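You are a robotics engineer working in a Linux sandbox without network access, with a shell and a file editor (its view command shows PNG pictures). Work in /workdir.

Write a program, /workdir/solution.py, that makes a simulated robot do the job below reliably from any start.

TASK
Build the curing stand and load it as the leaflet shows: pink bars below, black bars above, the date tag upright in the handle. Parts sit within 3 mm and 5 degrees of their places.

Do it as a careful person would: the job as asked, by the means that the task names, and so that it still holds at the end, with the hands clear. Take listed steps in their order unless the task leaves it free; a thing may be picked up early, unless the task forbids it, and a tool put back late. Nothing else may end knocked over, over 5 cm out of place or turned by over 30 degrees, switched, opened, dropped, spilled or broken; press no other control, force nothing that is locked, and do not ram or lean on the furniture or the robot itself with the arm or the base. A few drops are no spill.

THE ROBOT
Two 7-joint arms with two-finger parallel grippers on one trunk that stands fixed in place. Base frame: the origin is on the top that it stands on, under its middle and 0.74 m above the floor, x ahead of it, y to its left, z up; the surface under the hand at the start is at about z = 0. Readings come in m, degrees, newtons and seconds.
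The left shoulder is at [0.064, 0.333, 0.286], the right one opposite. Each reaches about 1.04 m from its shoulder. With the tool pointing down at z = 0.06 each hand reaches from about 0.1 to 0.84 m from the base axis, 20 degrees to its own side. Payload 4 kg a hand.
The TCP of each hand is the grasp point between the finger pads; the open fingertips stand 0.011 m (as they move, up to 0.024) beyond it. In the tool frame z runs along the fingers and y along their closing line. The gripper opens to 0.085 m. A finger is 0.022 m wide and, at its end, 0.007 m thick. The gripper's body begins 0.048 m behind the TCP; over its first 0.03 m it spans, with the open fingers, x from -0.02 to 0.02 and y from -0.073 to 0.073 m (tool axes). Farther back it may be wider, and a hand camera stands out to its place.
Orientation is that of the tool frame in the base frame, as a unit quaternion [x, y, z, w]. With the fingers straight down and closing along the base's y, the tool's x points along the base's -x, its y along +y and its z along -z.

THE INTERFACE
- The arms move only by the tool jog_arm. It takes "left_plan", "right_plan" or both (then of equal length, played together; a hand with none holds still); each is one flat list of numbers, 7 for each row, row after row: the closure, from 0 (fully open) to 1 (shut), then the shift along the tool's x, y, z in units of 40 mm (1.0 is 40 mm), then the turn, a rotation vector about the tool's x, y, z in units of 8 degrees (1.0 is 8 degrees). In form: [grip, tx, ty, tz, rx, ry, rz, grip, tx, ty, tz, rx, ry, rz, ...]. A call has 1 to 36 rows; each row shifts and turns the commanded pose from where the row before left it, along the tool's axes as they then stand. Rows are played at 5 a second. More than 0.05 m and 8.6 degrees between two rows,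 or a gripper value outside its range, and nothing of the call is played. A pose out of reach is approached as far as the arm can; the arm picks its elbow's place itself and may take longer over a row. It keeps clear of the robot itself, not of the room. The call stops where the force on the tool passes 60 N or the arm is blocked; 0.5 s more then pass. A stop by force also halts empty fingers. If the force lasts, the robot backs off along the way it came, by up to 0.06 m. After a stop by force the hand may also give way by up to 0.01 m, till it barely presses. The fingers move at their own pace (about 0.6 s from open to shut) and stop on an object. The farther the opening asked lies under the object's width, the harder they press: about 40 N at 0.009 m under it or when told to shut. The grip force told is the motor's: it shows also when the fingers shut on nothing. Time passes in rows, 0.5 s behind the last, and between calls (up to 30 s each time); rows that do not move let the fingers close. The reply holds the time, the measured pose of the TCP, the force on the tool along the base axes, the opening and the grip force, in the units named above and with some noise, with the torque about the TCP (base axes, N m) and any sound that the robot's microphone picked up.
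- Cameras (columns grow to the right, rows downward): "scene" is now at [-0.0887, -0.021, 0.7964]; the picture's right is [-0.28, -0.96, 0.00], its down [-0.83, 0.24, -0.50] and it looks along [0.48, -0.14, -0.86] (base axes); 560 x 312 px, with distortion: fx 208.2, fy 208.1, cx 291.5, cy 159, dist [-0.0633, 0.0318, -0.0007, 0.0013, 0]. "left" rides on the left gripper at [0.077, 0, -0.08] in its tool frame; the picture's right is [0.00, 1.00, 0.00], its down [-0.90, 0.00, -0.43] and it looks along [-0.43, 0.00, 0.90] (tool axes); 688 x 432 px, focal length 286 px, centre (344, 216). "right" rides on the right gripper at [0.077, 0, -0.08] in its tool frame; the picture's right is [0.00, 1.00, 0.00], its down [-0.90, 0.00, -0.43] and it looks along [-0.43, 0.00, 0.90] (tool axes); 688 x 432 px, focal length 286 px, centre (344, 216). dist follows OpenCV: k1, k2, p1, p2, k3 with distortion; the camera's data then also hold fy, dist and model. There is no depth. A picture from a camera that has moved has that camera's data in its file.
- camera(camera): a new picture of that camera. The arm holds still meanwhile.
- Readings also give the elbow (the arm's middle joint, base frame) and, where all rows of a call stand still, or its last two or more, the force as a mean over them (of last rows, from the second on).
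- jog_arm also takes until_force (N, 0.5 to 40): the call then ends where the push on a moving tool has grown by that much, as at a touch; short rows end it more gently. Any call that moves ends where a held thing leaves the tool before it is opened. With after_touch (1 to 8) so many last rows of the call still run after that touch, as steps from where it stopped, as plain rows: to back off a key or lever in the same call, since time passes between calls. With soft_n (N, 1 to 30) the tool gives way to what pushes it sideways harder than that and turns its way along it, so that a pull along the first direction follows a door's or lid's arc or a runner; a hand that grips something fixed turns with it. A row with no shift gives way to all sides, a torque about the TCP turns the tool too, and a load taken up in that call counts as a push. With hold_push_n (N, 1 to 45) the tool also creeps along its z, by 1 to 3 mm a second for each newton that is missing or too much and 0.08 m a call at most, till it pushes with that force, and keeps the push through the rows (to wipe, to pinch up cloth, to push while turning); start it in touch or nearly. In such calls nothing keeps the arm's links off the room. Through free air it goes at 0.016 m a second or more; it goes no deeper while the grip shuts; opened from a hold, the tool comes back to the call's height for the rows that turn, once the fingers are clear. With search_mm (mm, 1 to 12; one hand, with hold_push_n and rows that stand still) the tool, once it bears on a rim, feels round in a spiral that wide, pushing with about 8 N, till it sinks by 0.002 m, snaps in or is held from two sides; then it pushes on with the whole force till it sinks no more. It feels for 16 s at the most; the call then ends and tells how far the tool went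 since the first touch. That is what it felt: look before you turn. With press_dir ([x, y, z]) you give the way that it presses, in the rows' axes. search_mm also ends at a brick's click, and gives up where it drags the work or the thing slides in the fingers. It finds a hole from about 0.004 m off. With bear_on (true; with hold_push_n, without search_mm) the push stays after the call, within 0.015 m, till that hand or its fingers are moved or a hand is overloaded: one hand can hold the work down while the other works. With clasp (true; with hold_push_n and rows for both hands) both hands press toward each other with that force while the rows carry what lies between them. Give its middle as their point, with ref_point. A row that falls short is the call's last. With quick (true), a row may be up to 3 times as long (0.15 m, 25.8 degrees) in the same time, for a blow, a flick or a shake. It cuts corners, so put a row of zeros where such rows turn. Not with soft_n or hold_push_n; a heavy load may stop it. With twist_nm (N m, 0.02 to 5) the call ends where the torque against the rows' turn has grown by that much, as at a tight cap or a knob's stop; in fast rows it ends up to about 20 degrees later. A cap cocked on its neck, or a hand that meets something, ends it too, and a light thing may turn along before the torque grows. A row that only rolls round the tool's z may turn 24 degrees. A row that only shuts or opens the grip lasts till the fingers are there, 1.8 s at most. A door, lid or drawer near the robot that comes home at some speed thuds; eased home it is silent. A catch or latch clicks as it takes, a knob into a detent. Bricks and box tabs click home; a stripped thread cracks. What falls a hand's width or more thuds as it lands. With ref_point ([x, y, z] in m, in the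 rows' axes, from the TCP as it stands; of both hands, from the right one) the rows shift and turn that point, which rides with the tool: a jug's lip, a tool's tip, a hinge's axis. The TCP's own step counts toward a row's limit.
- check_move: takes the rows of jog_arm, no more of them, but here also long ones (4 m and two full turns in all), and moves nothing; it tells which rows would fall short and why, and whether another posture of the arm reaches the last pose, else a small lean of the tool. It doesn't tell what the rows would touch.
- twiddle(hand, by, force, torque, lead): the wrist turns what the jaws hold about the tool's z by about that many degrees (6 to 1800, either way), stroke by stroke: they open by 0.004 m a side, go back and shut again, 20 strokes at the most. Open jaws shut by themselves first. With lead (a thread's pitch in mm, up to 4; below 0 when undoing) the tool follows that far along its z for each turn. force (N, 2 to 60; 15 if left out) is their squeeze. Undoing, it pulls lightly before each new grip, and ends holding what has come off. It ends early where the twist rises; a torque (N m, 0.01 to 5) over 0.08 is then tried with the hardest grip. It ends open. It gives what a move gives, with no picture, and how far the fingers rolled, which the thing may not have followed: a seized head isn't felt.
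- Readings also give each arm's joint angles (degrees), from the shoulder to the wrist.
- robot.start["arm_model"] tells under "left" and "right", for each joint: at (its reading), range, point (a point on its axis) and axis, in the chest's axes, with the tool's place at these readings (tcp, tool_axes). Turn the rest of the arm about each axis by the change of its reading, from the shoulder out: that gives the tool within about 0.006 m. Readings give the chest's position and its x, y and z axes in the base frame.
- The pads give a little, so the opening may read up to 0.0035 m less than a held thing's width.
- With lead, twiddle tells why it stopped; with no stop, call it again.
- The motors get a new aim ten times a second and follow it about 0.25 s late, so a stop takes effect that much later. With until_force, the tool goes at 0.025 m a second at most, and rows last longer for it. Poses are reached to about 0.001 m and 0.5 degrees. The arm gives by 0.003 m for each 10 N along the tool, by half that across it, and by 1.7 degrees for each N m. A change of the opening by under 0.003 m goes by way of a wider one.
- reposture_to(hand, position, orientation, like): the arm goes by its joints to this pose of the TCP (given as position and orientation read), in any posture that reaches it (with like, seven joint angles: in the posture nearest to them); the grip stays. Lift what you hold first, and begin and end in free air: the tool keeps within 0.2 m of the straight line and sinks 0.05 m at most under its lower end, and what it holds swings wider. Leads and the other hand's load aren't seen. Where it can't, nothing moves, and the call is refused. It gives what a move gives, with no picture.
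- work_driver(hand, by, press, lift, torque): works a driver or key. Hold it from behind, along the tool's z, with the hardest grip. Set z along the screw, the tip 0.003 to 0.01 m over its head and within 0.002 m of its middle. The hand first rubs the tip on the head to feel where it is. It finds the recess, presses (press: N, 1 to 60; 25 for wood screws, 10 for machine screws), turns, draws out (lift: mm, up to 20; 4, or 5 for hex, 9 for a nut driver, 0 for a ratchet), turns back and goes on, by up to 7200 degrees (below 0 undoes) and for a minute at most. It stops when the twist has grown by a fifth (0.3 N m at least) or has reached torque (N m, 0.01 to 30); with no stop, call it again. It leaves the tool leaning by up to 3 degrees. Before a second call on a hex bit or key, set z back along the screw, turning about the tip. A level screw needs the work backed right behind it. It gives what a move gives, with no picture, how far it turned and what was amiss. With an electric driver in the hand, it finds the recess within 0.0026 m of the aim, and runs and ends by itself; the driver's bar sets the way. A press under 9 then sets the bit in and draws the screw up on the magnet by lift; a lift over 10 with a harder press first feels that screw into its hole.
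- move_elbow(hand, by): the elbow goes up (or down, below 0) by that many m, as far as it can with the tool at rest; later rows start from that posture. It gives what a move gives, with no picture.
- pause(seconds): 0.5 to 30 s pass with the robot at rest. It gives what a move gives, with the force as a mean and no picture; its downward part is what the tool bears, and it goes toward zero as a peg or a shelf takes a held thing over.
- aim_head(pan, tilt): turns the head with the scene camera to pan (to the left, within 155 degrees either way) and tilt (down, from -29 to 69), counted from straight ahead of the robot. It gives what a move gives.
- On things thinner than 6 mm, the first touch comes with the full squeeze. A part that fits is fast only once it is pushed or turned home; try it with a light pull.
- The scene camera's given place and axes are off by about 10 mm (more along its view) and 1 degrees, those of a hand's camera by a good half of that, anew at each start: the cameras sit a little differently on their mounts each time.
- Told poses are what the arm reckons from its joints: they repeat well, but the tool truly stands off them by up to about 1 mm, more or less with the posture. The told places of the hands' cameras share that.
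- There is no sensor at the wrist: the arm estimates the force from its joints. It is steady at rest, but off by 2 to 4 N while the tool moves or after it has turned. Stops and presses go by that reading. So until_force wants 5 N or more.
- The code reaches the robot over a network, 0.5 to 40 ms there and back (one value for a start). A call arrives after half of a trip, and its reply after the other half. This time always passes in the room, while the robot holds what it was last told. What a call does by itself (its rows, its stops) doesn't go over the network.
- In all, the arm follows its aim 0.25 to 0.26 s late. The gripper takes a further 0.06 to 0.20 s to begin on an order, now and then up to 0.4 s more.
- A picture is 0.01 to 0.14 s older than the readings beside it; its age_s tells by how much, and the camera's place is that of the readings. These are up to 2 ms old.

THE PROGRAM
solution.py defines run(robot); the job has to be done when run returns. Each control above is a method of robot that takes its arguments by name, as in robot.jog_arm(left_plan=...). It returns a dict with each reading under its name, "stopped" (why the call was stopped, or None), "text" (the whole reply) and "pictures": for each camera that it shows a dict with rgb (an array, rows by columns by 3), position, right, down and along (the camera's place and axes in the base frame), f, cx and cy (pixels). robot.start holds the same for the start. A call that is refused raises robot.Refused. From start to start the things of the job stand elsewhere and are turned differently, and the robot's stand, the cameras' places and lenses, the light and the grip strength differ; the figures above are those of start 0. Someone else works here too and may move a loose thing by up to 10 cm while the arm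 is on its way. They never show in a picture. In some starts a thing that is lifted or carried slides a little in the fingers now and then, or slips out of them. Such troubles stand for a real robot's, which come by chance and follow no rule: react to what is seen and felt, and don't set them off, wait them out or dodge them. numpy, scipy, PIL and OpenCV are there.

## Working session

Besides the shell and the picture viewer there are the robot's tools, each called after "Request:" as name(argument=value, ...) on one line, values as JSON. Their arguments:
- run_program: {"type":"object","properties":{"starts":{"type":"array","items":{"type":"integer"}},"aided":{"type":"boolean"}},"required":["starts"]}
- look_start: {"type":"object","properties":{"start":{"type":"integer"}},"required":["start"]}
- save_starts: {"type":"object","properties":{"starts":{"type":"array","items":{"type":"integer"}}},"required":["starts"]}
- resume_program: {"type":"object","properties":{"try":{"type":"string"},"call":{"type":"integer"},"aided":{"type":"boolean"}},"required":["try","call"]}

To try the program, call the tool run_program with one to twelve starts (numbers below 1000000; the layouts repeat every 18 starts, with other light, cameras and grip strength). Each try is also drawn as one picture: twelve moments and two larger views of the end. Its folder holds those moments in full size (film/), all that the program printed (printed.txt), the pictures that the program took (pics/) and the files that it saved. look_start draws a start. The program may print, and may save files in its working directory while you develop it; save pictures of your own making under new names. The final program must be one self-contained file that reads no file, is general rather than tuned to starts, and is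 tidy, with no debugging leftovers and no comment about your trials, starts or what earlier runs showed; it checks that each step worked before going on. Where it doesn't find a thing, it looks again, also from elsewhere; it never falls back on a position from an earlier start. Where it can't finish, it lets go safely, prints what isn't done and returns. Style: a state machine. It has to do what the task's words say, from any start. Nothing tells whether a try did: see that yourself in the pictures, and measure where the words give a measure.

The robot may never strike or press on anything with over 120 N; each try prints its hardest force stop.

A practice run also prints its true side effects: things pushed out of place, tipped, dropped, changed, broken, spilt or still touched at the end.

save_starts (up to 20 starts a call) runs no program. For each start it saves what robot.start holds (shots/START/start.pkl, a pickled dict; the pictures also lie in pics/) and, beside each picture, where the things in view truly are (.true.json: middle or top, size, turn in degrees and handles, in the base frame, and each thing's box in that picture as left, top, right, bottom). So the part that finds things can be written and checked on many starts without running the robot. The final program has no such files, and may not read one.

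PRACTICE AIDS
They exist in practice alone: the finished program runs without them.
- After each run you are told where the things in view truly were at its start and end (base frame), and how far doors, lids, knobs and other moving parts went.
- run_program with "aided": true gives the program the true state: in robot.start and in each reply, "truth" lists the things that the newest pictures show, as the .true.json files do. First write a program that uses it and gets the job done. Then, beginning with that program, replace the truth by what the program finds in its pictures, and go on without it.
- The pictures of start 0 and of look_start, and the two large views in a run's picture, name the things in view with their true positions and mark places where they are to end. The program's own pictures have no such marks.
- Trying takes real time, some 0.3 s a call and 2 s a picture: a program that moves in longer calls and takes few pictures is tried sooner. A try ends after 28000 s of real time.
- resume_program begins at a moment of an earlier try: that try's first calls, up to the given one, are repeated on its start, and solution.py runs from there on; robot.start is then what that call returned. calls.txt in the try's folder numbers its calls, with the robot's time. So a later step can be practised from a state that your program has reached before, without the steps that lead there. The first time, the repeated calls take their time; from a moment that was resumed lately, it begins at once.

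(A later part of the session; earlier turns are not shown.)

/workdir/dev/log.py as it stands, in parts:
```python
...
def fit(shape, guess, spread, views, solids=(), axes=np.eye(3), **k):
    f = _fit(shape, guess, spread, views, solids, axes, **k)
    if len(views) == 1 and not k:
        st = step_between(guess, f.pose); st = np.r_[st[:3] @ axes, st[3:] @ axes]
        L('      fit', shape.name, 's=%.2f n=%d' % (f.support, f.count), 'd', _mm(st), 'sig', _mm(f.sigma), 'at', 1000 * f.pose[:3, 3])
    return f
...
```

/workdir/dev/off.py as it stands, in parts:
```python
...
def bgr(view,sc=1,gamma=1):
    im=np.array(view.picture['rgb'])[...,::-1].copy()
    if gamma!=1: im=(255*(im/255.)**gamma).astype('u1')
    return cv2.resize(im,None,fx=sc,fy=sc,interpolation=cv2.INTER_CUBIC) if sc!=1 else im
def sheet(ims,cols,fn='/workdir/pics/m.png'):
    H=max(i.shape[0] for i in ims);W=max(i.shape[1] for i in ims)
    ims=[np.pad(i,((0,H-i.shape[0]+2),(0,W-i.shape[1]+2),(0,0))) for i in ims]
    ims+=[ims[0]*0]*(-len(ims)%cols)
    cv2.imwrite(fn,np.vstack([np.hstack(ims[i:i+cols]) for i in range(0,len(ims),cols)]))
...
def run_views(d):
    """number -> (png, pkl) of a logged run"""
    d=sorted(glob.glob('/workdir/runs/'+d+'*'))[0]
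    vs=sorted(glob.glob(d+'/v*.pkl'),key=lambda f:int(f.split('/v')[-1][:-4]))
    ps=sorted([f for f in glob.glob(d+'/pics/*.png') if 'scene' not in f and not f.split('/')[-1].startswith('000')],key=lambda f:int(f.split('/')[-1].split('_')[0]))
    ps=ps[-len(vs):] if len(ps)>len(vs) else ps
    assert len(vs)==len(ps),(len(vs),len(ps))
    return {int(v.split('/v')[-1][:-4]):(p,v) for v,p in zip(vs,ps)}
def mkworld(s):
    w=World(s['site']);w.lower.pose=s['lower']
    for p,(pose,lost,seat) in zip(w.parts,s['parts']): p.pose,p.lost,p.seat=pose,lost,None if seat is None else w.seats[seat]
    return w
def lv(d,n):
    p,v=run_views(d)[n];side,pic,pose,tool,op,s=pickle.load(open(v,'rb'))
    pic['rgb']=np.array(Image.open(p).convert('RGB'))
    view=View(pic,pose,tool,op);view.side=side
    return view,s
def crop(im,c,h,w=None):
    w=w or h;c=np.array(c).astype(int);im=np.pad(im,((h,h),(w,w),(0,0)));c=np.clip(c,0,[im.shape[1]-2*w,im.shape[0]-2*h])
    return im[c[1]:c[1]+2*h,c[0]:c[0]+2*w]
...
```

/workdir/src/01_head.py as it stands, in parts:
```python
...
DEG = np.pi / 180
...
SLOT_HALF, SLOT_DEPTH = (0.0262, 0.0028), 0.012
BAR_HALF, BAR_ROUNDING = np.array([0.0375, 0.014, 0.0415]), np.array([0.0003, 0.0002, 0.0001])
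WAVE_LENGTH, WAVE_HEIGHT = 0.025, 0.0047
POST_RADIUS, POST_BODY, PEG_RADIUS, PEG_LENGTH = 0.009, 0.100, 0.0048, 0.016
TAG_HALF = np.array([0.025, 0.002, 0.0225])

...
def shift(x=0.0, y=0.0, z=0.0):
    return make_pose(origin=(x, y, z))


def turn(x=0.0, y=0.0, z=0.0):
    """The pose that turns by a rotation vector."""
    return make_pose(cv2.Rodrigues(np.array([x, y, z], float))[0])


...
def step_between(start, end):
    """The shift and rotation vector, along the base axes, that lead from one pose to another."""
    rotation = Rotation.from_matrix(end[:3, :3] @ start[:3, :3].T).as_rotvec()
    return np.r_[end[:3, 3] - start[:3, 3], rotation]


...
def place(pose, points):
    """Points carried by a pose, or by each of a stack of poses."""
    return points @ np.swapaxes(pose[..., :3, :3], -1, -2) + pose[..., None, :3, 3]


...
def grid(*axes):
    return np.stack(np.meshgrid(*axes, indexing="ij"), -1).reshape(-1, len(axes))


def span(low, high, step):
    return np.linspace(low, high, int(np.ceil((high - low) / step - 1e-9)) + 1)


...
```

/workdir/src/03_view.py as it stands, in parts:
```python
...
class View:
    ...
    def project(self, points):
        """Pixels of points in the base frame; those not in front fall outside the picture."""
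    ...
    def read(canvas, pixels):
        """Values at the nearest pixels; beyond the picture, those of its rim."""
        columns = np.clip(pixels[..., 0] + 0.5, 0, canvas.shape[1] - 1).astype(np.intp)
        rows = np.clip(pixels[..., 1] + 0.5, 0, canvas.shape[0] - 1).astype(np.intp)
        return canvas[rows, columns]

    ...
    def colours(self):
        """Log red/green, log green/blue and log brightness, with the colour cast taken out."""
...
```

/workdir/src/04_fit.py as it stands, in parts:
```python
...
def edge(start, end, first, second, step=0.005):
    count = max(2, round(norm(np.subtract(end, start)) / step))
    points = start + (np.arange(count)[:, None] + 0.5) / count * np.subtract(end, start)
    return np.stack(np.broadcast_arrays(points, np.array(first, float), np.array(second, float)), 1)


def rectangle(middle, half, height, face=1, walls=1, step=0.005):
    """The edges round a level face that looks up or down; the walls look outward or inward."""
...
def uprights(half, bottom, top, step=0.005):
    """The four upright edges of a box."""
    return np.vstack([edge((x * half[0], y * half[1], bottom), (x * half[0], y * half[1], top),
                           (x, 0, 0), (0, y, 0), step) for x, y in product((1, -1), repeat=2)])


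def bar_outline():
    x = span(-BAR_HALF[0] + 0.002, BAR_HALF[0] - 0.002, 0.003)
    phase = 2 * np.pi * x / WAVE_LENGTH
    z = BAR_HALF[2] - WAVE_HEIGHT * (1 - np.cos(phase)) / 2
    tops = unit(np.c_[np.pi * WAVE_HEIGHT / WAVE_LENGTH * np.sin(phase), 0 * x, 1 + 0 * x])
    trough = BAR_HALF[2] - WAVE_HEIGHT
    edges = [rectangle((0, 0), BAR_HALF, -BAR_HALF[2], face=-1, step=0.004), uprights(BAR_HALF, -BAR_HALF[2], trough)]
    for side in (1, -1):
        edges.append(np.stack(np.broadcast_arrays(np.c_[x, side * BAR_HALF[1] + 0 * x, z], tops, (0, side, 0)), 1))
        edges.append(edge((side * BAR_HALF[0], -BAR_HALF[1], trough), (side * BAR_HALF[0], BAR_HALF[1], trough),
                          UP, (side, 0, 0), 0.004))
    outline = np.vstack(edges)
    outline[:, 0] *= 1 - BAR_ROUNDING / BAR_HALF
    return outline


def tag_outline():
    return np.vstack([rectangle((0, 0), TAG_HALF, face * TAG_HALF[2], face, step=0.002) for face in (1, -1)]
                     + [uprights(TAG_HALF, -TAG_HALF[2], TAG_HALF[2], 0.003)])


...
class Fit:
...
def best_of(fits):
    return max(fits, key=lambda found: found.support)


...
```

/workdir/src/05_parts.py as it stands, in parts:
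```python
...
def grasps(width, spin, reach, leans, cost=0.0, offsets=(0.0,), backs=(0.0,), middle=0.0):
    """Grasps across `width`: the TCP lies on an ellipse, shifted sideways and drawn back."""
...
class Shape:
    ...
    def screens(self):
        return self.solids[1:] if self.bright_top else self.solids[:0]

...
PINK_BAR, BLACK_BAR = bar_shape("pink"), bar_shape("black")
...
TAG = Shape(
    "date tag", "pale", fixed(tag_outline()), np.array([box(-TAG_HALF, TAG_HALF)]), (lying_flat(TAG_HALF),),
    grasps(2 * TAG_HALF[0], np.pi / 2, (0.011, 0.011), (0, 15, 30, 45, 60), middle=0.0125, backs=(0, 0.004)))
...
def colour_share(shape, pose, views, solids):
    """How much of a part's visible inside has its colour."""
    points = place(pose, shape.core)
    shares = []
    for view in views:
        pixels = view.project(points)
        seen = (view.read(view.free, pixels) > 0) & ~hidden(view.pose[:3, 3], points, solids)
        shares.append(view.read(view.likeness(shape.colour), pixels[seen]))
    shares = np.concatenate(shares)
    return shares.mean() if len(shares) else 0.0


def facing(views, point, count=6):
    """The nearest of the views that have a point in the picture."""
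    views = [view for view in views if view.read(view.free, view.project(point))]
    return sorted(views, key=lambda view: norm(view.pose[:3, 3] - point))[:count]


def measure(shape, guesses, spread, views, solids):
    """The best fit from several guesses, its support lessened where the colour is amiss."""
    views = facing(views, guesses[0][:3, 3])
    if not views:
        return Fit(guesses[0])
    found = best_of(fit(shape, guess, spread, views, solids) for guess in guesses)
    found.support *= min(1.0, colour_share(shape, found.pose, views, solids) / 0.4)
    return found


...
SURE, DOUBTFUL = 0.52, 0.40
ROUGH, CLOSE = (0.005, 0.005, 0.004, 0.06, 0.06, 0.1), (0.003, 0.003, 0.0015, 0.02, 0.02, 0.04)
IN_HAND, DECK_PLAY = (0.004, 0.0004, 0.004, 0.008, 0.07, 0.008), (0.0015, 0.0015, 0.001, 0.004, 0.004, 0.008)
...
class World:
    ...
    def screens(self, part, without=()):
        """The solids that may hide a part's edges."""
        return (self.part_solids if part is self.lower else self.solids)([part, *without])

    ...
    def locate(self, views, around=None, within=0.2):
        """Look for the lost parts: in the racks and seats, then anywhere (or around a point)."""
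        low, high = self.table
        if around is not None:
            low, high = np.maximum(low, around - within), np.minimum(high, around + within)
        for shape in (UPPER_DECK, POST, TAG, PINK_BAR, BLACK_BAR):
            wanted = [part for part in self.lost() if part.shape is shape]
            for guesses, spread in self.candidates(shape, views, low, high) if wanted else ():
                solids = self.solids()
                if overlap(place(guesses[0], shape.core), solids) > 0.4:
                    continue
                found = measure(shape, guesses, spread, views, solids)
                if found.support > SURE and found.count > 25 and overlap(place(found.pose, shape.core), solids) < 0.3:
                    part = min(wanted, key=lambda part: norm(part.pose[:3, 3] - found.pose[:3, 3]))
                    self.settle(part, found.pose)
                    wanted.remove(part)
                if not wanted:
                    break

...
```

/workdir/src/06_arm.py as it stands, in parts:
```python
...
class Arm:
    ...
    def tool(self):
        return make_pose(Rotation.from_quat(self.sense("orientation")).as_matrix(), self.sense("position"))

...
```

```bash
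cd /workdir; cat dev/log.py dev/off.py dev/brief.sh dev/build.sh dev/mkresume.sh dev/h_miss.py; ls runs
```

```text
# ---- dev logging
import pickle, time, traceback, os
np.set_printoptions(precision=2, suppress=True, linewidth=200)
_LOG = open('log.txt', 'w'); _N = [0, 0]; _JOB = [None]
def L(*a):
    print(*a, file=_LOG, flush=True)
def _mm(step): return np.r_[1000 * step[:3], step[3:] / DEG]
class _Robot:
    def __init__(s, r): s._r = r; s.start = r.start; s.Refused = r.Refused
    def __getattr__(s, n):
        f = getattr(s._r, n)
        def g(**k):
            r = f(**k); _N[0] += 1
            sd = 'left' if 'left_plan' in k or k.get('hand') == 'left' else 'right'
            if n != 'camera':
                o = {a: b for a, b in k.items() if not a.endswith('plan') and a not in ('position', 'orientation', 'like', 'hand')}
                L('   #%d %.0fs %s %s rows=%d %s p=%s F=%s w=%.1f g=%.0f J=%s%s' % (_N[0], r['t'], n, sd[0], len(k.get(sd + '_plan', [])) // 7, o or '', 1000 * np.array(r[sd + '_position']), np.round(r[sd + '_wrist_force']), 1000 * r[sd + '_grip_width'], r[sd + '_grip_force'], np.round(r[sd + '_joint angles']).astype(int), ' STOP ' + str(r['stopped'])[:100] if r['stopped'] else ''))
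                known = ('stopped in', 'right joints allow', 'left joints allow', 't:', 'left_', 'right_', 'chest', 'head ', 'pictures')
                extra = [l for l in r['text'].splitlines() if not l.startswith(known)]
                if extra: L('      text', extra)
            return r
        return g
def _snap(job):
    w = job.world
    if w is None: return None
    return dict(site=w.site, lower=w.lower.pose, parts=[(p.pose, p.lost, w.seats.index(p.seat) if p.seat else None) for p in w.parts],
                part=w.parts.index(job.part) if job.part in w.parts else None, held=job.held, mounts=[a.mount for a in job.arms],
                aims=[a.aim for a in job.arms], closures=[a.closure for a in job.arms], arm=job.arms.index(job.arm) if job.arm else None)
_look = Arm.look
def _lk(self):
    v = _look(self); _N[1] += 1
    pic = {k: x for k, x in v.picture.items() if k != 'rgb'}
    pickle.dump((self.side, pic, v.pose, v.tool, v.opening, _snap(_JOB[0])), open('v%03d.pkl' % _N[0], 'wb'))
    v.num = _N[0]; L('   #%d look' % _N[0], self.side)
    return v
Arm.look = _lk
_fit = fit
def fit(shape, guess, spread, views, solids=(), axes=np.eye(3), **k):
    f = _fit(shape, guess, spread, views, solids, axes, **k)
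    if len(views) == 1 and not k:
        st = step_between(guess, f.pose); st = np.r_[st[:3] @ axes, st[3:] @ axes]
        L('      fit', shape.name, 's=%.2f n=%d' % (f.support, f.count), 'd', _mm(st), 'sig', _mm(f.sigma), 'at', 1000 * f.pose[:3, 3])
    return f
def _wrap(name):
    f = getattr(Job, name)
    def g(self):
        t0 = time.process_time(); L('%s (#%d)' % (name.upper(), _N[0]))
        pickle.dump(_snap(self), open('s%03d.pkl' % _N[0], 'wb')) if name == 'choose' else None
        try: r = f(self)
        except Exception as e:
            L('  !!', repr(e)); raise
        if name == 'choose' and r is State.APPROACH:
            m = self.move; L('  ->', self.part.shape.name, self.world.parts.index(self.part), m.arm.side, 'cost %.1f lean %.0f width %.0f depth %.0f' % (m.cost, m.grasp.lean / DEG, 1000 * m.grasp.width, 1000 * m.seat.depth), 'from', 1000 * m.start[:3, 3], 'to', 1000 * m.seat.pose[:3, 3], 'cpu %.1f' % (time.process_time() - t0))
        if name in ('survey', 'search', 'inspect'):
            L('  lost', [p.shape.name for p in self.world.lost()], 'cpu %.1f' % (time.process_time() - t0))
        if name == 'check': L('  seat', bool(self.part.seat), 'lost', self.part.lost)
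        if name == 'insert' and r is not State.RELEASE: L('  left MISS')
        if name == 'inspect': L('  lost/audit', ' '.join('%s%s%.1f/%.1f' % (p.shape.name[:2], '' if p.seat else '!', *np.divide(min(q.miss(p.pose) for q in self.world.seats if q.shape is p.shape), (0.001, DEG))) for p in self.world.uncovered(self.world.known()) if p.seat or norm((p.pose - self.world.site)[:2, 3]) < 0.16))
        if name == 'check' and self.world.lost(): L('  lost', [p.shape.name for p in self.world.lost()])
        return r
    setattr(Job, name, g)
for _s in State:
    if _s is not State.DONE: _wrap(_s.name.lower())
def run(robot):
    _JOB[0] = job = Job(_Robot(robot))
    try: job.run()
    except Exception:
        L(traceback.format_exc()); raise
_jog = Arm.jog
def _jg(self, rows, **o):
    before = self.aim
    r = _jog(self, rows, **o)
    if r is None and o: L('      err', _mm(step_between(self.aim, self.tool())))
    return r
Arm.jog = _jg
_holds = Seat.holds
def _hd(self, pose):
    j = _JOB[0]
    if j and j.held is not None and j.move and self is j.move.seat:
        L('  left', _mm(step_between(self.pose, pose)), 'tool dz %.1f' % (1000 * (j.arm.tool()[2, 3] - j.goal[2, 3])))
    return _holds(self, pose)
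Seat.holds = _hd
import glob,pickle,json,time,sys
exec(''.join(open(f).read() for f in sorted(glob.glob('/workdir/src/*.py'))))
np.set_printoptions(precision=2,suppress=True,linewidth=200)
LOGS={int(f.split('start')[1].split('/')[0]):f for f in glob.glob('/workdir/runs/00[67]_start*/log.pkl')}
def truth(s): return json.load(open(f'/workdir/shots/{s%18}/pics/000_scene.true.json'))['things']
def mkview(side,r,p,mount=CAMERA_MOUNT):
    tool=make_pose((camera_pose(p)@inv(CAMERA_MOUNT))[:3,:3],r[side+'_position'])
    return View(p,tool@mount,tool,r[side+'_grip_width'])
def draw(im,view,shape,pose,solids=(),col=(0,255,255),sc=1):
    px,n,_=trace(shape,pose,np.eye(3),view,solids)
    for q in px: cv2.circle(im,tuple(np.round(((q+0.5)*sc-0.5)*8).astype(int)),6,col,-1,cv2.LINE_AA,3)
def bgr(view,sc=1,gamma=1):
    im=np.array(view.picture['rgb'])[...,::-1].copy()
    if gamma!=1: im=(255*(im/255.)**gamma).astype('u1')
    return cv2.resize(im,None,fx=sc,fy=sc,interpolation=cv2.INTER_CUBIC) if sc!=1 else im
def sheet(ims,cols,fn='/workdir/pics/m.png'):
    H=max(i.shape[0] for i in ims);W=max(i.shape[1] for i in ims)
    ims=[np.pad(i,((0,H-i.shape[0]+2),(0,W-i.shape[1]+2),(0,0))) for i in ims]
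    ims+=[ims[0]*0]*(-len(ims)%cols)
    cv2.imwrite(fn,np.vstack([np.hstack(ims[i:i+cols]) for i in range(0,len(ims),cols)]))
def load(s):
    site,L=pickle.load(open(LOGS[s],'rb'))
    V=[];fr=[]
    for side in ('left','right'):
        E=sorted([e for e in L if e[0]==side],key=lambda e:e[1])
        vs=[mkview(side,r,p) for sd,t,r,p in E]
        mount,frame=calibrate(vs,site);fr.append(frame)
        for (sd,t,r,p) in E:
            v=mkview(side,r,p,mount);v.tag=sd[0]+t;V.append(v)
    return fr,V
def wire(im,view,c,col=(0,255,255),sc=1):
    q=(view.project(c)+0.5)*sc-0.5
    for i in range(8):
        for k in (1,2,4):
            if not i&k: cv2.line(im,tuple(np.round(q[i]*8).astype(int)),tuple(np.round(q[i|k]*8).astype(int)),col,1,cv2.LINE_AA,3)
from types import SimpleNamespace as NS
def fake_arms(s=0):
    st=pickle.load(open(f'/workdir/shots/{s%18}/start.pkl','rb'))
    return [Arm(NS(start=st),sd,dict(st)) for sd in ('left','right')]
from PIL import Image
def run_views(d):
    """number -> (png, pkl) of a logged run"""
    d=sorted(glob.glob('/workdir/runs/'+d+'*'))[0]
    vs=sorted(glob.glob(d+'/v*.pkl'),key=lambda f:int(f.split('/v')[-1][:-4]))
    ps=sorted([f for f in glob.glob(d+'/pics/*.png') if 'scene' not in f and not f.split('/')[-1].startswith('000')],key=lambda f:int(f.split('/')[-1].split('_')[0]))
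    ps=ps[-len(vs):] if len(ps)>len(vs) else ps
    assert len(vs)==len(ps),(len(vs),len(ps))
    return {int(v.split('/v')[-1][:-4]):(p,v) for v,p in zip(vs,ps)}
def mkworld(s):
    w=World(s['site']);w.lower.pose=s['lower']
    for p,(pose,lost,seat) in zip(w.parts,s['parts']): p.pose,p.lost,p.seat=pose,lost,None if seat is None else w.seats[seat]
    return w
def lv(d,n):
    p,v=run_views(d)[n];side,pic,pose,tool,op,s=pickle.load(open(v,'rb'))
    pic['rgb']=np.array(Image.open(p).convert('RGB'))
    view=View(pic,pose,tool,op);view.side=side
    return view,s
def crop(im,c,h,w=None):
    w=w or h;c=np.array(c).astype(int);im=np.pad(im,((h,h),(w,w),(0,0)));c=np.clip(c,0,[im.shape[1]-2*w,im.shape[0]-2*h])
    return im[c[1]:c[1]+2*h,c[0]:c[0]+2*w]
def fake_job(s,start=0):
    st=pickle.load(open(f'/workdir/shots/{start%18}/start.pkl','rb'))
    j=Job(NS(start=st,Refused=KeyError));j.world=mkworld(s)
    for a,m,aim,c in zip(j.arms,s['mounts'],s['aims'],s['closures']):
        a.mount,a.aim,a.closure=m,aim,c;a.picture=dict(f=286.,cx=344.,cy=216.,rgb=np.zeros((432,688,3),'u1'))
    j.arm=j.arms[s['arm']];return j
def state(d,n): return pickle.load(open(sorted(glob.glob('/workdir/runs/'+d+'*'))[0]+'/s%03d.pkl'%n,'rb'))
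#!/bin/bash
# short account of a run
grep -E "^  (->|!!|left|lost)|^(SEARCH|FINISH)|seat False|Error|File " $1/log.txt | cut -c1-170
#!/bin/bash
cd /workdir
cat src/*.py > solution.py
for f in "$@"; do cat dev/$f.py >> solution.py; done
python3 -m py_compile solution.py
#!/bin/bash
# usage: mkresume.sh RUN CALL [hook]; builds a solution that restores the state saved at a CHOOSE
cd /workdir
cat > dev/resume.py <<EOT

def run(robot):
    _JOB[0] = job = Job(_Robot(robot))
    s = pickle.load(open('/workdir/runs/$1/s%03d.pkl' % $2, 'rb')); _N[0] = $2
    w = job.world = World(s['site']); w.lower.pose = s['lower']
    for p, (pose, lost, seat) in zip(w.parts, s['parts']): p.pose, p.lost, p.seat = pose, lost, None if seat is None else w.seats[seat]
    for a, m, aim, c in zip(job.arms, s['mounts'], s['aims'], s['closures']):
        a.mount, a.aim, a.closure = m, aim, c
        a.picture = dict(f=286., cx=344., cy=216., rgb=np.zeros((432, 688, 3), 'u1'))
    job.arm = job.arms[s['arm']]; job.surveyed = True
    try: (globals().get('scenario') or (lambda j: j.run(State.CHOOSE)))(job)
    except Exception:
        L(traceback.format_exc()); raise
EOT
dev/build.sh log resume $3

FEELERS = ((0.0022, 0), (-0.0022, 0), (0, 0.002), (0, -0.002), (0, 0), (0, 0), (-0.0011, 0), (0.0011, 0))
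002_start1
003_start0
004_start7
005_start7
006_start0
006_start12
007_start10
007_start11
007_start15
007_start16
007_start2
007_start3
007_start7
007_start8
008_start7
009_start7
010_start7
011_start3
012_start0
013_start0
014_start0
015_start0
016_start0
017_start1
017_start10
017_start3
017_start7
018_start1
019_start7
```

View /workdir/start0/pics/000_scene.png

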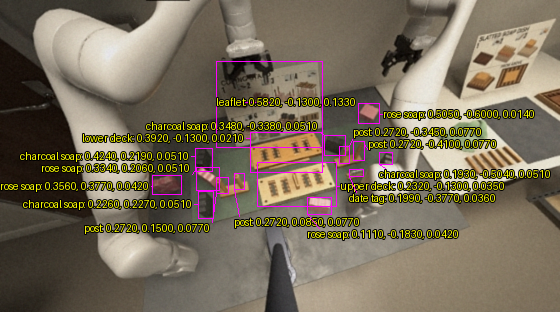

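```bash
cd /workdir && grep -n -A60 "date tag" runs/019_start7/log.txt | grep -v "jog_arm\|err " | cut -c1-200 | head -70
```

```text
535:  -> date tag 1 left cost 0.5 lean 0 width 50 depth 12 from [ 248.62 -227.5    35.39] to [442.83  20.36 196.35] cpu 0.2
536-APPROACH (#461)
538-   #463 look left
539:      fit date tag s=0.87 n=76 d [ 0.6  -0.36 -0.18  0.06  0.09  0.25] sig [0.73 0.4  1.24 0.98 1.1  0.89] at [ 249.22 -227.86   35.21]
540-GRASP (#463)
547-   #469 look left
548:      fit date tag s=0.87 n=42 d [ 2.   -0.    1.99  0.05 -1.05 -0.04] sig [2.26 0.38 2.27 0.42 2.91 0.42] at [ 251.18 -228.72   33.71]
549:      fit date tag s=0.87 n=42 d [ 2.   -0.    1.99  0.05 -1.05 -0.04] sig [2.26 0.38 2.27 0.42 2.91 0.42] at [ 251.18 -228.72   33.71]
551-CARRY (#470)
553-   #472 785s move_elbow l rows=0 {'by': 0.2} p=[441.4  22.7 260.5] F=[ 1. -0. -0.] w=50.0 g=22 J=[ 29  27 -14  81   6  72  46]
554-      text ['left hand out of reach, approached as far as the arm can: row 1']
555-ALIGN (#472)
556-   #473 look left
557:      fit date tag s=0.82 n=77 d [ 2.85  0.02 -0.61 -0.01  5.5   0.03] sig [1.5  0.35 1.96 0.41 1.12 0.39] at [441.36  17.33 235.73]
558:      fit date tag s=0.82 n=77 d [ 4.82  0.02  1.42  0.02  4.49 -0.03] sig [1.47 0.35 1.93 0.41 1.11 0.39] at [441.35  17.37 235.68]
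559-      fit upper deck s=0.75 n=170 d [-0.14 -0.41  0.11  0.05 -0.01  0.02] sig [0.26 0.24 0.52 0.2  0.22 0.23] at [442.59  19.84 145.96]
561-   #475 look left
562:      fit date tag s=0.73 n=77 d [-0.25  0.   -0.06  0.02 -0.76 -0.01] sig [1.85 0.4  2.4  0.42 1.3  0.4 ] at [441.66  19.92 220.86]
563:      fit date tag s=0.84 n=78 d [-0.72  0.04  1.13  0.02 -0.42 -0.04] sig [1.3  0.34 1.6  0.41 0.89 0.4 ] at [441.63  25.17 221.5 ]
564-      fit upper deck s=0.78 n=137 d [ 0.04  0.04 -0.02  0.01 -0.    0.02] sig [0.27 0.29 0.51 0.22 0.22 0.24] at [442.63  19.88 145.94]
565-INSERT (#475)
574-   #480 look left
575:      fit date tag s=0.91 n=44 d [-0.09 -0.01 -0.28  0.01 -0.54 -0.01] sig [1.91 0.37 1.95 0.41 2.71 0.41] at [443.7   21.9  195.45]
576:      fit date tag s=0.89 n=45 d [ 0.45 -0.   -0.16  0.02 -0.38 -0.03] sig [2.52 0.39 2.32 0.41 2.82 0.41] at [443.73  20.66 196.47]
577-  left [ 0.99  1.96 -0.99  0.31 -0.2  -0.05] tool dz -1.3
578-RELEASE (#480)
581-CHECK (#482)
584-   #485 look left
585-      fit upper deck s=0.83 n=149 d [-0.05  0.29 -0.11  0.03 -0.    0.03] sig [0.23 0.21 0.48 0.19 0.22 0.17] at [442.58  20.16 145.83]
586:      fit date tag s=0.83 n=78 d [ 0.58  0.15  0.05  0.03 -0.08  0.19] sig [0.39 0.8  1.11 1.1  0.97 0.89] at [443.24  20.34 196.38]
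587:  !! Setback('the date tag is not where it was put')
588-RECOVER (#485)
591-SURVEY (#487)
593-   #489 look left
595-   #491 look left
597-   #493 look left
599-   #495 look left
601-   #497 look left
603-   #499 look left
605-   #501 look left
606-  !! Setback('the lower deck does not show well enough')
607-RECOVER (#501)
610-SURVEY (#503)
612-   #505 look left
614-   #507 look left
616-   #509 look left
618-   #511 look left
620-   #513 look left
622-   #515 look left
624-   #517 look left
625-  !! Setback('the lower deck does not show well enough')
626-RECOVER (#517)
629-SURVEY (#519)
631-   #521 look left
633-   #523 look left
635-   #525 look left
637-   #527 look left
639-   #529 look left
641-   #531 look left
643-   #533 look left
644-  !! Setback('the lower deck does not show well enough')
645-RECOVER (#533)
```

```bash
cd /workdir/dev && cat > t_x.py <<'E'
from off import *
ims=[]
for n in (463,469,473,475,480,485):
    v,s=lv('019_start7',n)
    w=mkworld(s);p=w.parts[1]
    pose=v.tool@s['held'] if s['held'] is not None else p.pose
    im=bgr(v,3);c=v.project(pose[:3,3])*3
    ims.append(crop(im,c,200,260))
    pts=place(pose,TAG.core);px=v.project(pts)
    print(n,colour_share(TAG,pose,[v],w.screens(p)),np.median(v.read(v.colours(),px),0))
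sheet(ims,3)
E
python3 t_x.py
```

```text
463 0.51405436 [0.09 0.17 4.44]
469 0.046040405 [0.1  0.11 3.89]
473 0.0 [0.05 0.08 4.52]
475 0.28218386 [0.09 0.14 4.41]
480 0.075938396 [0.08 0.12 3.84]
485 0.09157338 [0.07 0.11 4.06]
```

View /workdir/pics/m.png

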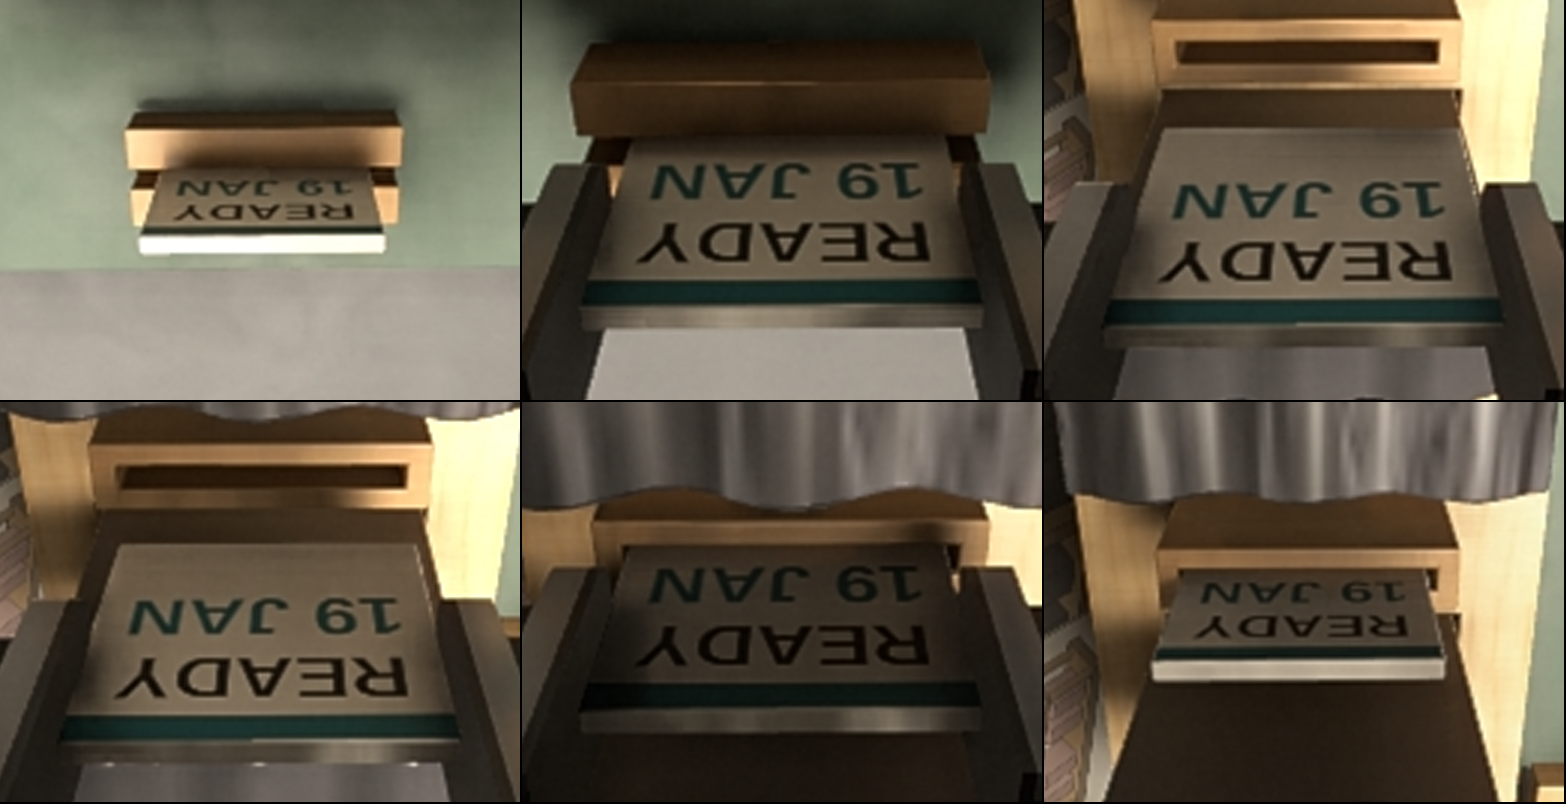

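```bash
cd /workdir/dev && cat > t_x.py <<'E'
from off import *
ims=[]
# rectify the face for several views
def face(v,pose):
    eye=(inv(pose)@v.pose)[:3,3];s=np.sign(eye[1])
    g=grid(span(0.03,-0.03,-0.0002),span(-0.03,0.03,0.0002))
    pts=place(pose,np.c_[g[:,1],0*g[:,0]+s*0.002,g[:,0]])
    px=v.project(pts).astype(np.float32).reshape(301,301,2)
    im=cv2.remap(bgr(v,1,0.7),px,None,cv2.INTER_CUBIC)
    for z in (0.0225,-0.0225): cv2.line(im,(0,int(round((0.03-z)/0.0002))),(40,int(round((0.03-z)/0.0002))),(0,0,255),1)
    prof=im[:,120:180,2].mean(1).astype(float);d=np.diff(prof)
    a=np.argmin(d[30:60])+30.5;b=np.argmax(d[55:90])+55.5
    print('stripe',30-0.2*a,30-0.2*b)
    return im
v,s=lv('019_start7',485);w=mkworld(s)
ims.append(face(v,fit(TAG,w.parts[1].pose,CLOSE,[v],w.screens(w.parts[1])).pose))
v,s=lv('019_start7',463);w=mkworld(s)
ims.append(face(v,fit(TAG,w.parts[1].pose,CLOSE,[v],w.screens(w.parts[1])).pose))
for n in (469,475,480):
    v,s=lv('019_start7',n)
    ims.append(face(v,v.tool@inv(TAG.grasps[[g.lean==0 for g in TAG.grasps].index(True)].tool)))
R=run_views('017_start3')
v,s=lv('017_start3',[n for n in R if n>100][0]);w=mkworld(s);p=w.parts[1]
for n in list(R)[:14]:
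    v,_=lv('017_start3',n)
    if facing([v],p.pose[:3,3]):
        eye=(inv(p.pose)@v.pose)[:3,3];print(n,eye)
        ims.append(face(v,p.pose))
sheet(ims,5)
E
python3 t_x.py
```

```text
stripe 22.3 18.299999999999997
stripe 21.7 18.7
stripe 22.1 17.9
stripe 21.9 17.9
stripe 21.9 17.9
14 [ 0.47 -0.14  0.4 ]
stripe 23.7 18.7
17 [ 0.27 -0.25  0.24]
stripe 23.9 16.299999999999997
22 [ 0.38 -0.18  0.24]
stripe 21.299999999999997 18.9
25 [-0.33 -0.18  0.4 ]
stripe 22.7 16.299999999999997
27 [-0.13 -0.34  0.4 ]
stripe 18.9 18.7
30 [ 0.02 -0.17  0.4 ]
stripe 21.5 16.7
32 [ 0.05 -0.15  0.4 ]
stripe 18.1 18.5
35 [ 0.25 -0.26  0.25]
stripe 21.9 18.5
```

View /workdir/pics/m.png

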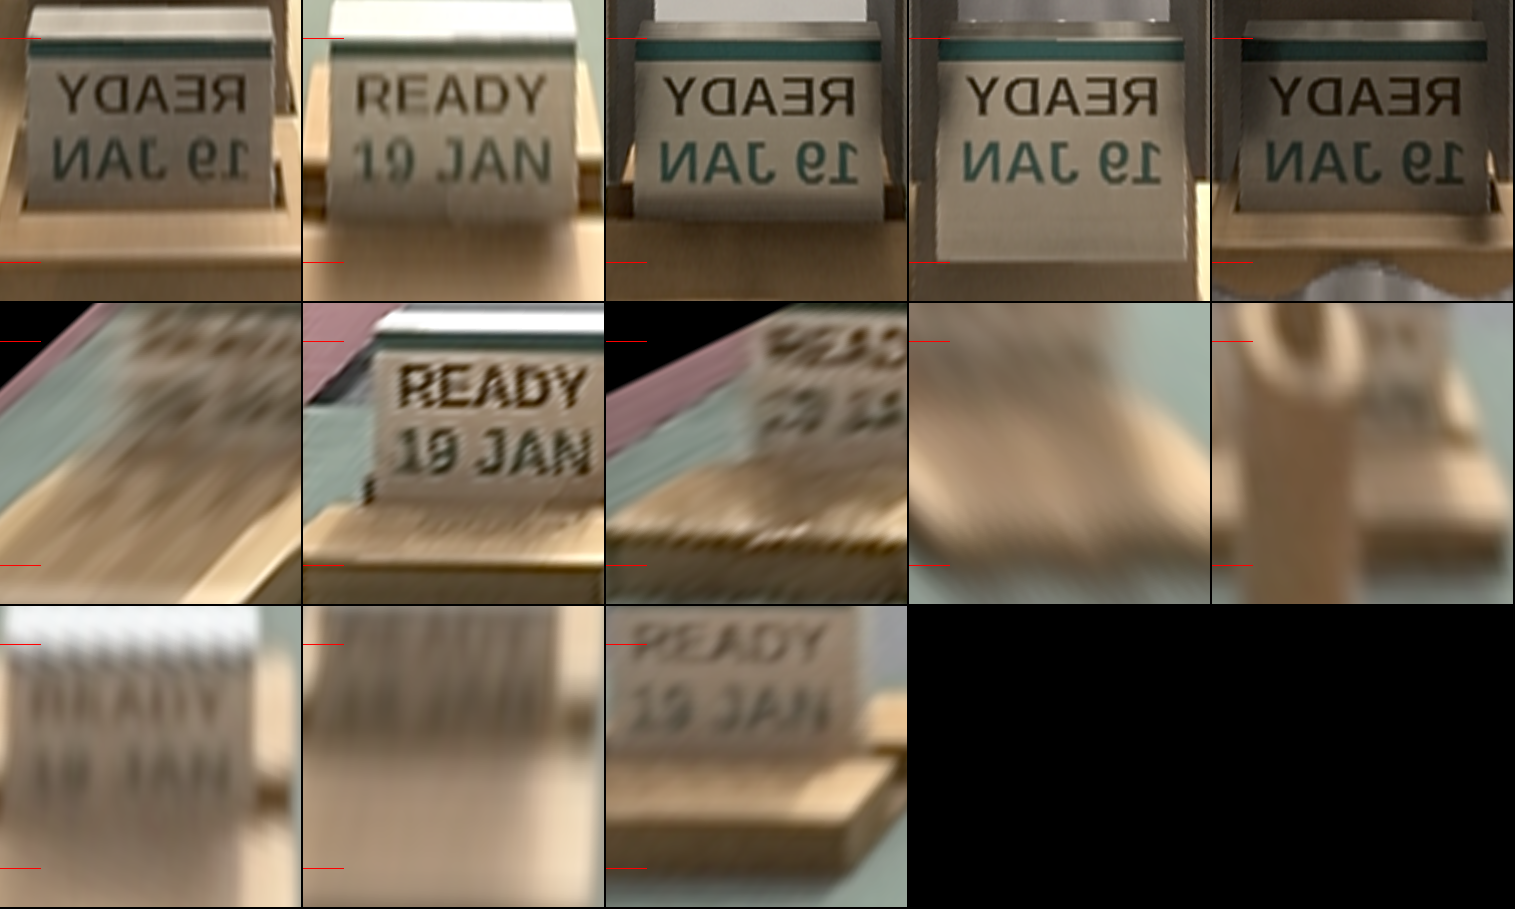

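```bash
cd /workdir/dev && cat > t_x.py <<'E'
from off import *
ims=[]
v,s=lv('019_start7',485);w=mkworld(s);pose=w.parts[1].pose
for n in [n for n in run_views('019_start7') if n>485][:7]:
    v,_=lv('019_start7',n)
    if facing([v],pose[:3,3]):
        print(n,(inv(pose)@v.pose)[:3,3]);ims.append(crop(bgr(v,3),v.project(pose[:3,3])*3,130,130))
sheet(ims,4)
E
python3 t_x.py
```

```text
489 [-0.02 -0.58  0.24]
495 [-0.04 -0.15  0.22]
497 [-0.07  0.01  0.15]
499 [0.04 0.07 0.14]
501 [-0.01 -0.11  0.15]
```

View /workdir/pics/m.png

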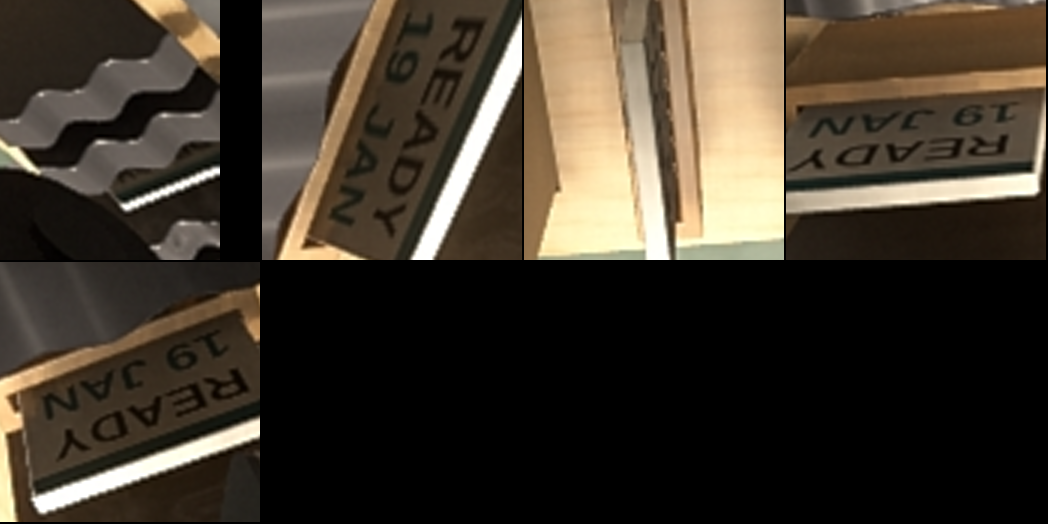

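```bash
cd /workdir && python3 - <<'E'
import re
def sub(f,a,b):
    s=open(f).read(); assert s.count(a)==1,(f,a,s.count(a)); open(f,'w').write(s.replace(a,b))
sub('src/01_head.py',"TAG_HALF = np.array([0.025, 0.002, 0.0225])","TAG_HALF, STRIPE_FOOT = np.array([0.025, 0.002, 0.0225]), 0.018")
sub('src/04_fit.py','''    return np.vstack([rectangle((0, 0), TAG_HALF, face * TAG_HALF[2], face, step=0.002) for face in (1, -1)]
                     + [uprights(TAG_HALF, -TAG_HALF[2], TAG_HALF[2], 0.003)])
''','''    """The tag's edges, and the foot of the stripe that is printed along the top of both faces."""
    edges = [rectangle((0, 0), TAG_HALF, face * TAG_HALF[2], face, step=0.002) for face in (1, -1)]
    edges += [edge((-TAG_HALF[0], side * TAG_HALF[1], STRIPE_FOOT), (TAG_HALF[0], side * TAG_HALF[1], STRIPE_FOOT),
                   (0, side, 0), (0, side, 0.01), 0.002) for side in (1, -1)]
    return np.vstack([*edges, uprights(TAG_HALF, -TAG_HALF[2], TAG_HALF[2], 0.002)])
''')
sub('src/05_parts.py','''    """The best fit from several guesses, its support lessened where the colour is amiss."""
    views = facing(views, guesses[0][:3, 3])
    if not views:
        return Fit(guesses[0])
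    found = best_of(fit(shape, guess, spread, views, solids) for guess in guesses)
    found.support *= min(1.0, colour_share(shape, found.pose, views, solids) / 0.4)
    return found
''','''    """The best fit from several guesses, in the views that show the place best."""
    views = facing(views, guesses[0][:3, 3])
    return best_of(fit(shape, guess, spread, views, solids) for guess in guesses) if views else Fit(guesses[0])
''')
sub('src/05_parts.py','''    shares = []
    for view in views:
        pixels''','''    shares = [np.zeros(1)]
    for view in facing(views, pose[:3, 3]):
        pixels''')
sub('src/05_parts.py','''    shares = np.concatenate(shares)
    return shares.mean() if len(shares) else 0.0
''','''    return np.concatenate(shares).mean()
''')
sub('src/05_parts.py','''                found = measure(shape, guesses, spread, views, solids)
                if found.support > SURE and found.count > 25 and''','''                found = measure(shape, guesses, spread, views, solids)
                if spread is ROUGH or shape in (PINK_BAR, BLACK_BAR):
                    found.support *= min(1.0, colour_share(shape, found.pose, views, solids) / 0.4)
                if found.support > SURE and found.count > 25 and''')
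E
cd dev && cat > t_x.py <<'E'
from off import *
nom=inv(TAG.grasps[[g.lean==0 for g in TAG.grasps].index(True)].tool)
for n in (469,473,475,480):
    v,s=lv('019_start7',n);w=mkworld(s);so=w.screens(w.parts[1])
    for name,h in (('last',s['held']),('nom',nom),('nom+',shift(0.002,0,0.002)@nom),('nom-',shift(-0.002,0,-0.002)@nom),('tilt',turn(y=0.06)@nom)):
        f=fit(TAG,v.tool@h,IN_HAND,[v],so,v.tool[:3,:3]);held=inv(v.tool)@f.pose
        st=step_between(nom,held);bottom=place(held,np.array([[0,0,-0.0225]]))-place(nom,np.array([[0,0,-0.0225]]))
        print(n,name,'%.2f'%f.support,f.count,1000*st[:3],st[3:]/DEG,'foot',1000*bottom[0],1000*f.sigma[:3])
E
python3 t_x.py
```

```text
469 last 0.84 65 [-1.2   0.01  1.56] [ 0.04  0.01 -0.04] foot [-1.2  -0.    1.56] [1.74 0.38 1.97]
469 nom 0.84 65 [-1.2   0.01  1.56] [ 0.04  0.01 -0.04] foot [-1.2  -0.    1.56] [1.74 0.38 1.97]
469 nom+ 0.83 65 [-1.06  0.02  1.68] [ 0.04  0.64 -0.04] foot [-0.81  0.    1.68] [1.81 0.38 1.96]
469 nom- 0.83 65 [-1.28  0.01  1.33] [ 0.05 -0.7  -0.04] foot [-1.56 -0.    1.33] [1.75 0.38 2.04]
469 tilt 0.74 65 [1.2  0.   0.43] [ 0.03  3.16 -0.03] foot [ 2.44 -0.01  0.39] [2.04 0.37 2.04]
473 last 0.75 104 [-0.9   0.07  1.28] [ 0.01 -0.35 -0.01] foot [-1.04  0.07  1.28] [1.28 0.35 1.57]
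473 nom 0.75 104 [-0.95  0.06  1.33] [-0.03 -0.31  0.02] foot [-1.07  0.07  1.33] [1.27 0.35 1.56]
473 nom+ 0.75 104 [-1.    0.05  1.39] [-0.03 -0.27  0.02] foot [-1.1   0.07  1.39] [1.27 0.35 1.56]
473 nom- 0.75 104 [-0.9   0.07  1.26] [-0.03 -0.35  0.01] foot [-1.03  0.08  1.26] [1.28 0.35 1.57]
473 tilt 0.70 103 [4.48 0.01 1.88] [ 0.01  4.77 -0.01] foot [6.35 0.   1.8 ] [1.25 0.33 1.64]
475 last 0.62 103 [4.52 0.02 1.42] [ 0.04  3.76 -0.04] foot [5.99 0.   1.37] [1.77 0.39 2.3 ]
475 nom 0.80 104 [-1.04 -0.01  1.48] [ 0.01 -0.17 -0.01] foot [-1.1  -0.02  1.48] [1.06 0.29 1.31]
475 nom+ 0.80 104 [-1.09 -0.02  1.54] [ 0.02 -0.14 -0.01] foot [-1.14 -0.03  1.54] [1.04 0.29 1.28]
475 nom- 0.79 104 [-0.99 -0.    1.41] [ 0.01 -0.2  -0.01] foot [-1.06 -0.01  1.41] [1.08 0.3  1.33]
475 tilt 0.80 104 [-1.14 -0.03  1.6 ] [ 0.   -0.05 -0.01] foot [-1.16 -0.03  1.6 ] [1.02 0.28 1.27]
480 last 0.89 67 [-1.39  0.    1.27] [ 0.03 -1.22 -0.04] foot [-1.87 -0.01  1.27] [1.42 0.34 1.71]
480 nom 0.89 66 [-1.02 -0.02  0.95] [ 0.02 -1.11 -0.02] foot [-1.45 -0.02  0.94] [1.44 0.35 1.72]
480 nom+ 0.88 67 [-0.98 -0.01  1.07] [ 0.01 -0.68 -0.02] foot [-1.25 -0.02  1.07] [1.36 0.35 1.66]
480 nom- 0.89 66 [-1.06 -0.02  0.82] [ 0.04 -1.53 -0.01] foot [-1.66 -0.04  0.82] [1.42 0.34 1.72]
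480 tilt 0.78 67 [1.11 0.01 0.08] [-0.    2.25  0.  ] foot [1.99 0.01 0.06] [1.53 0.35 1.8 ]
```

```bash
cd /workdir && python3 - <<'E'
def sub(f,a,b):
    s=open(f).read(); assert s.count(a)==1,(f,a,s.count(a)); open(f,'w').write(s.replace(a,b))
sub('src/01_head.py',"BAR_HALF, BAR_ROUNDING = np.array([0.0375, 0.014, 0.0415]), np.array([0.0003, 0.0002, 0.0001])","BAR_HALF = np.array([0.0375, 0.014, 0.0415])")
sub('src/01_head.py',"0.0225]), 0.018\n","0.0225]), 0.018\nROUNDING = np.array([0.0003, 0.0002, 0.0001])  # by which rounded edges make bars and tag look smaller\n")
sub('src/04_fit.py','''    outline = np.vstack(edges)
    outline[:, 0] *= 1 - BAR_ROUNDING / BAR_HALF
    return outline
''','''    return rounded(edges, BAR_HALF)
''')
sub('src/04_fit.py','''    return np.vstack([*edges, uprights(TAG_HALF, -TAG_HALF[2], TAG_HALF[2], 0.002)])
''','''    return rounded([*edges, uprights(TAG_HALF, -TAG_HALF[2], TAG_HALF[2], 0.002)], TAG_HALF)
''')
sub('src/04_fit.py','''def bar_outline():''','''def rounded(edges, half):
    outline = np.vstack(edges)
    outline[:, 0] *= 1 - ROUNDING / half
    return outline


def bar_outline():''')
E
cd dev && python3 t_x.py | grep -v "nom[+-]"; cat >> t_x.py <<'E'
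for n in (463,485):
    v,s=lv('019_start7',n);w=mkworld(s);so=w.screens(w.parts[1])
    f=fit(TAG,w.parts[1].pose,CLOSE,[v],so);print(n,f.support,1000*f.pose[:3,3],1000*(w.racks[-1] if n==463 else w.seats[-1]).pose[:3,3])
E
python3 t_x.py | tail -2;  sed -i 's/^ROUNDING = np.array(\[0.0003, 0.0002, 0.0001\])/ROUNDING = np.array([0.0003, 0.0, 0.0])/' ../src/01_head.py; python3 t_x.py | grep -v "nom[+-]"; sed -i 's/^ROUNDING = np.array(\[0.0003, 0.0, 0.0\])/ROUNDING = np.array([0.0003, 0.0002, 0.0001])/' ../src/01_head.py
```

```text
469 last 0.85 67 [-0.15  0.    0.08] [ 0.03 -0.96 -0.03] foot [-0.52 -0.01  0.08] [1.55 0.38 1.86]
469 nom 0.85 67 [-0.15  0.    0.08] [ 0.03 -0.96 -0.03] foot [-0.52 -0.01  0.08] [1.55 0.38 1.86]
469 tilt 0.75 67 [0.83 0.02 0.3 ] [ 0.02  2.47 -0.02] foot [1.79 0.01 0.28] [2.11 0.39 2.17]
473 last 0.63 103 [ 5.18 -0.03  1.17] [0.03 4.6  0.  ] foot [ 6.99 -0.04  1.1 ] [1.21 0.31 1.63]
473 nom 0.72 104 [-0.15  0.03  0.37] [-0.03 -0.1   0.03] foot [-0.19  0.04  0.37] [1.24 0.35 1.54]
473 tilt 0.66 103 [ 5.01 -0.04  1.17] [0.   5.14 0.01] foot [ 7.03 -0.04  1.08] [1.19 0.31 1.54]
475 last 0.63 108 [10.2  -0.02  1.61] [ 0.01 11.46 -0.03] foot [14.67 -0.03  1.16] [1.04 0.3  1.44]
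475 nom 0.77 104 [-0.22 -0.04  0.5 ] [0.01 0.03 0.01] foot [-0.21 -0.05  0.5 ] [0.94 0.26 1.17]
475 tilt 0.77 104 [-0.27 -0.05  0.55] [ 0.    0.11 -0.  ] foot [-0.22 -0.05  0.55] [0.93 0.26 1.16]
480 last 0.85 69 [-0.19  0.01 -0.16] [ 0.03 -1.62 -0.04] foot [-0.83  0.   -0.17] [1.2  0.3  1.82]
480 nom 0.85 68 [ 0.09 -0.01 -0.45] [ 0.01 -1.58 -0.01] foot [-0.53 -0.02 -0.46] [1.25 0.31 1.83]
480 tilt 0.69 67 [ 1.74 -0.   -0.51] [ 0.01  3.14 -0.01] foot [ 2.98 -0.01 -0.55] [1.45 0.35 1.81]
463 0.801606326487252 [ 249.48 -228.     35.42] [ 249.73 -227.     37.36]
485 0.7465779796595777 [443.11  20.03 196.68] [442.71  19.94 196.44]
469 last 0.83 65 [-0.93  0.    1.35] [ 0.04  0.16 -0.04] foot [-0.86 -0.01  1.35] [1.75 0.38 1.95]
469 nom 0.83 65 [-0.93  0.    1.35] [ 0.04  0.16 -0.04] foot [-0.86 -0.01  1.35] [1.75 0.38 1.95]
469 tilt 0.76 66 [0.53 0.03 0.96] [ 0.02  2.86 -0.03] foot [1.65 0.02 0.94] [2.27 0.39 2.18]
473 last 0.74 104 [-0.33  0.01  0.6 ] [ 0.04 -0.69 -0.01] foot [-0.6  -0.01  0.6 ] [1.23 0.34 1.52]
473 nom 0.74 104 [-0.35  0.    0.62] [ 0.   -0.67  0.02] foot [-0.62  0.    0.62] [1.24 0.34 1.53]
473 tilt 0.71 104 [ 4.79 -0.05  1.47] [ 0.03  4.57 -0.01] foot [ 6.58 -0.06  1.4 ] [1.1  0.29 1.44]
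475 last 0.63 108 [ 9.77 -0.01  2.22] [ 0.05 11.1  -0.06] foot [14.1  -0.03  1.79] [1.06 0.3  1.45]
475 nom 0.78 105 [-0.34 -0.05  0.64] [ 0.04 -0.59 -0.01] foot [-0.57 -0.06  0.64] [0.92 0.26 1.15]
475 tilt 0.78 105 [-0.38 -0.05  0.7 ] [ 0.03 -0.51 -0.02] foot [-0.58 -0.06  0.7 ] [0.92 0.26 1.15]
480 last 0.88 67 [-1.07  0.03  1.04] [ 0.03 -1.01 -0.04] foot [-1.47  0.01  1.04] [1.64 0.35 1.83]
480 nom 0.88 69 [-0.47 -0.01  0.52] [ 0.02 -0.83 -0.02] foot [-0.8  -0.01  0.52] [1.22 0.31 1.61]
480 tilt 0.81 68 [-0.19 -0.01  1.22] [-0.    1.99  0.  ] foot [ 0.59 -0.01  1.21] [1.37 0.33 1.69]
463 0.857581454734406 [ 249.31 -228.01   35.38] [ 249.73 -227.     37.36]
485 0.8137171320459775 [443.1   20.18 196.65] [442.71  19.94 196.44]
```

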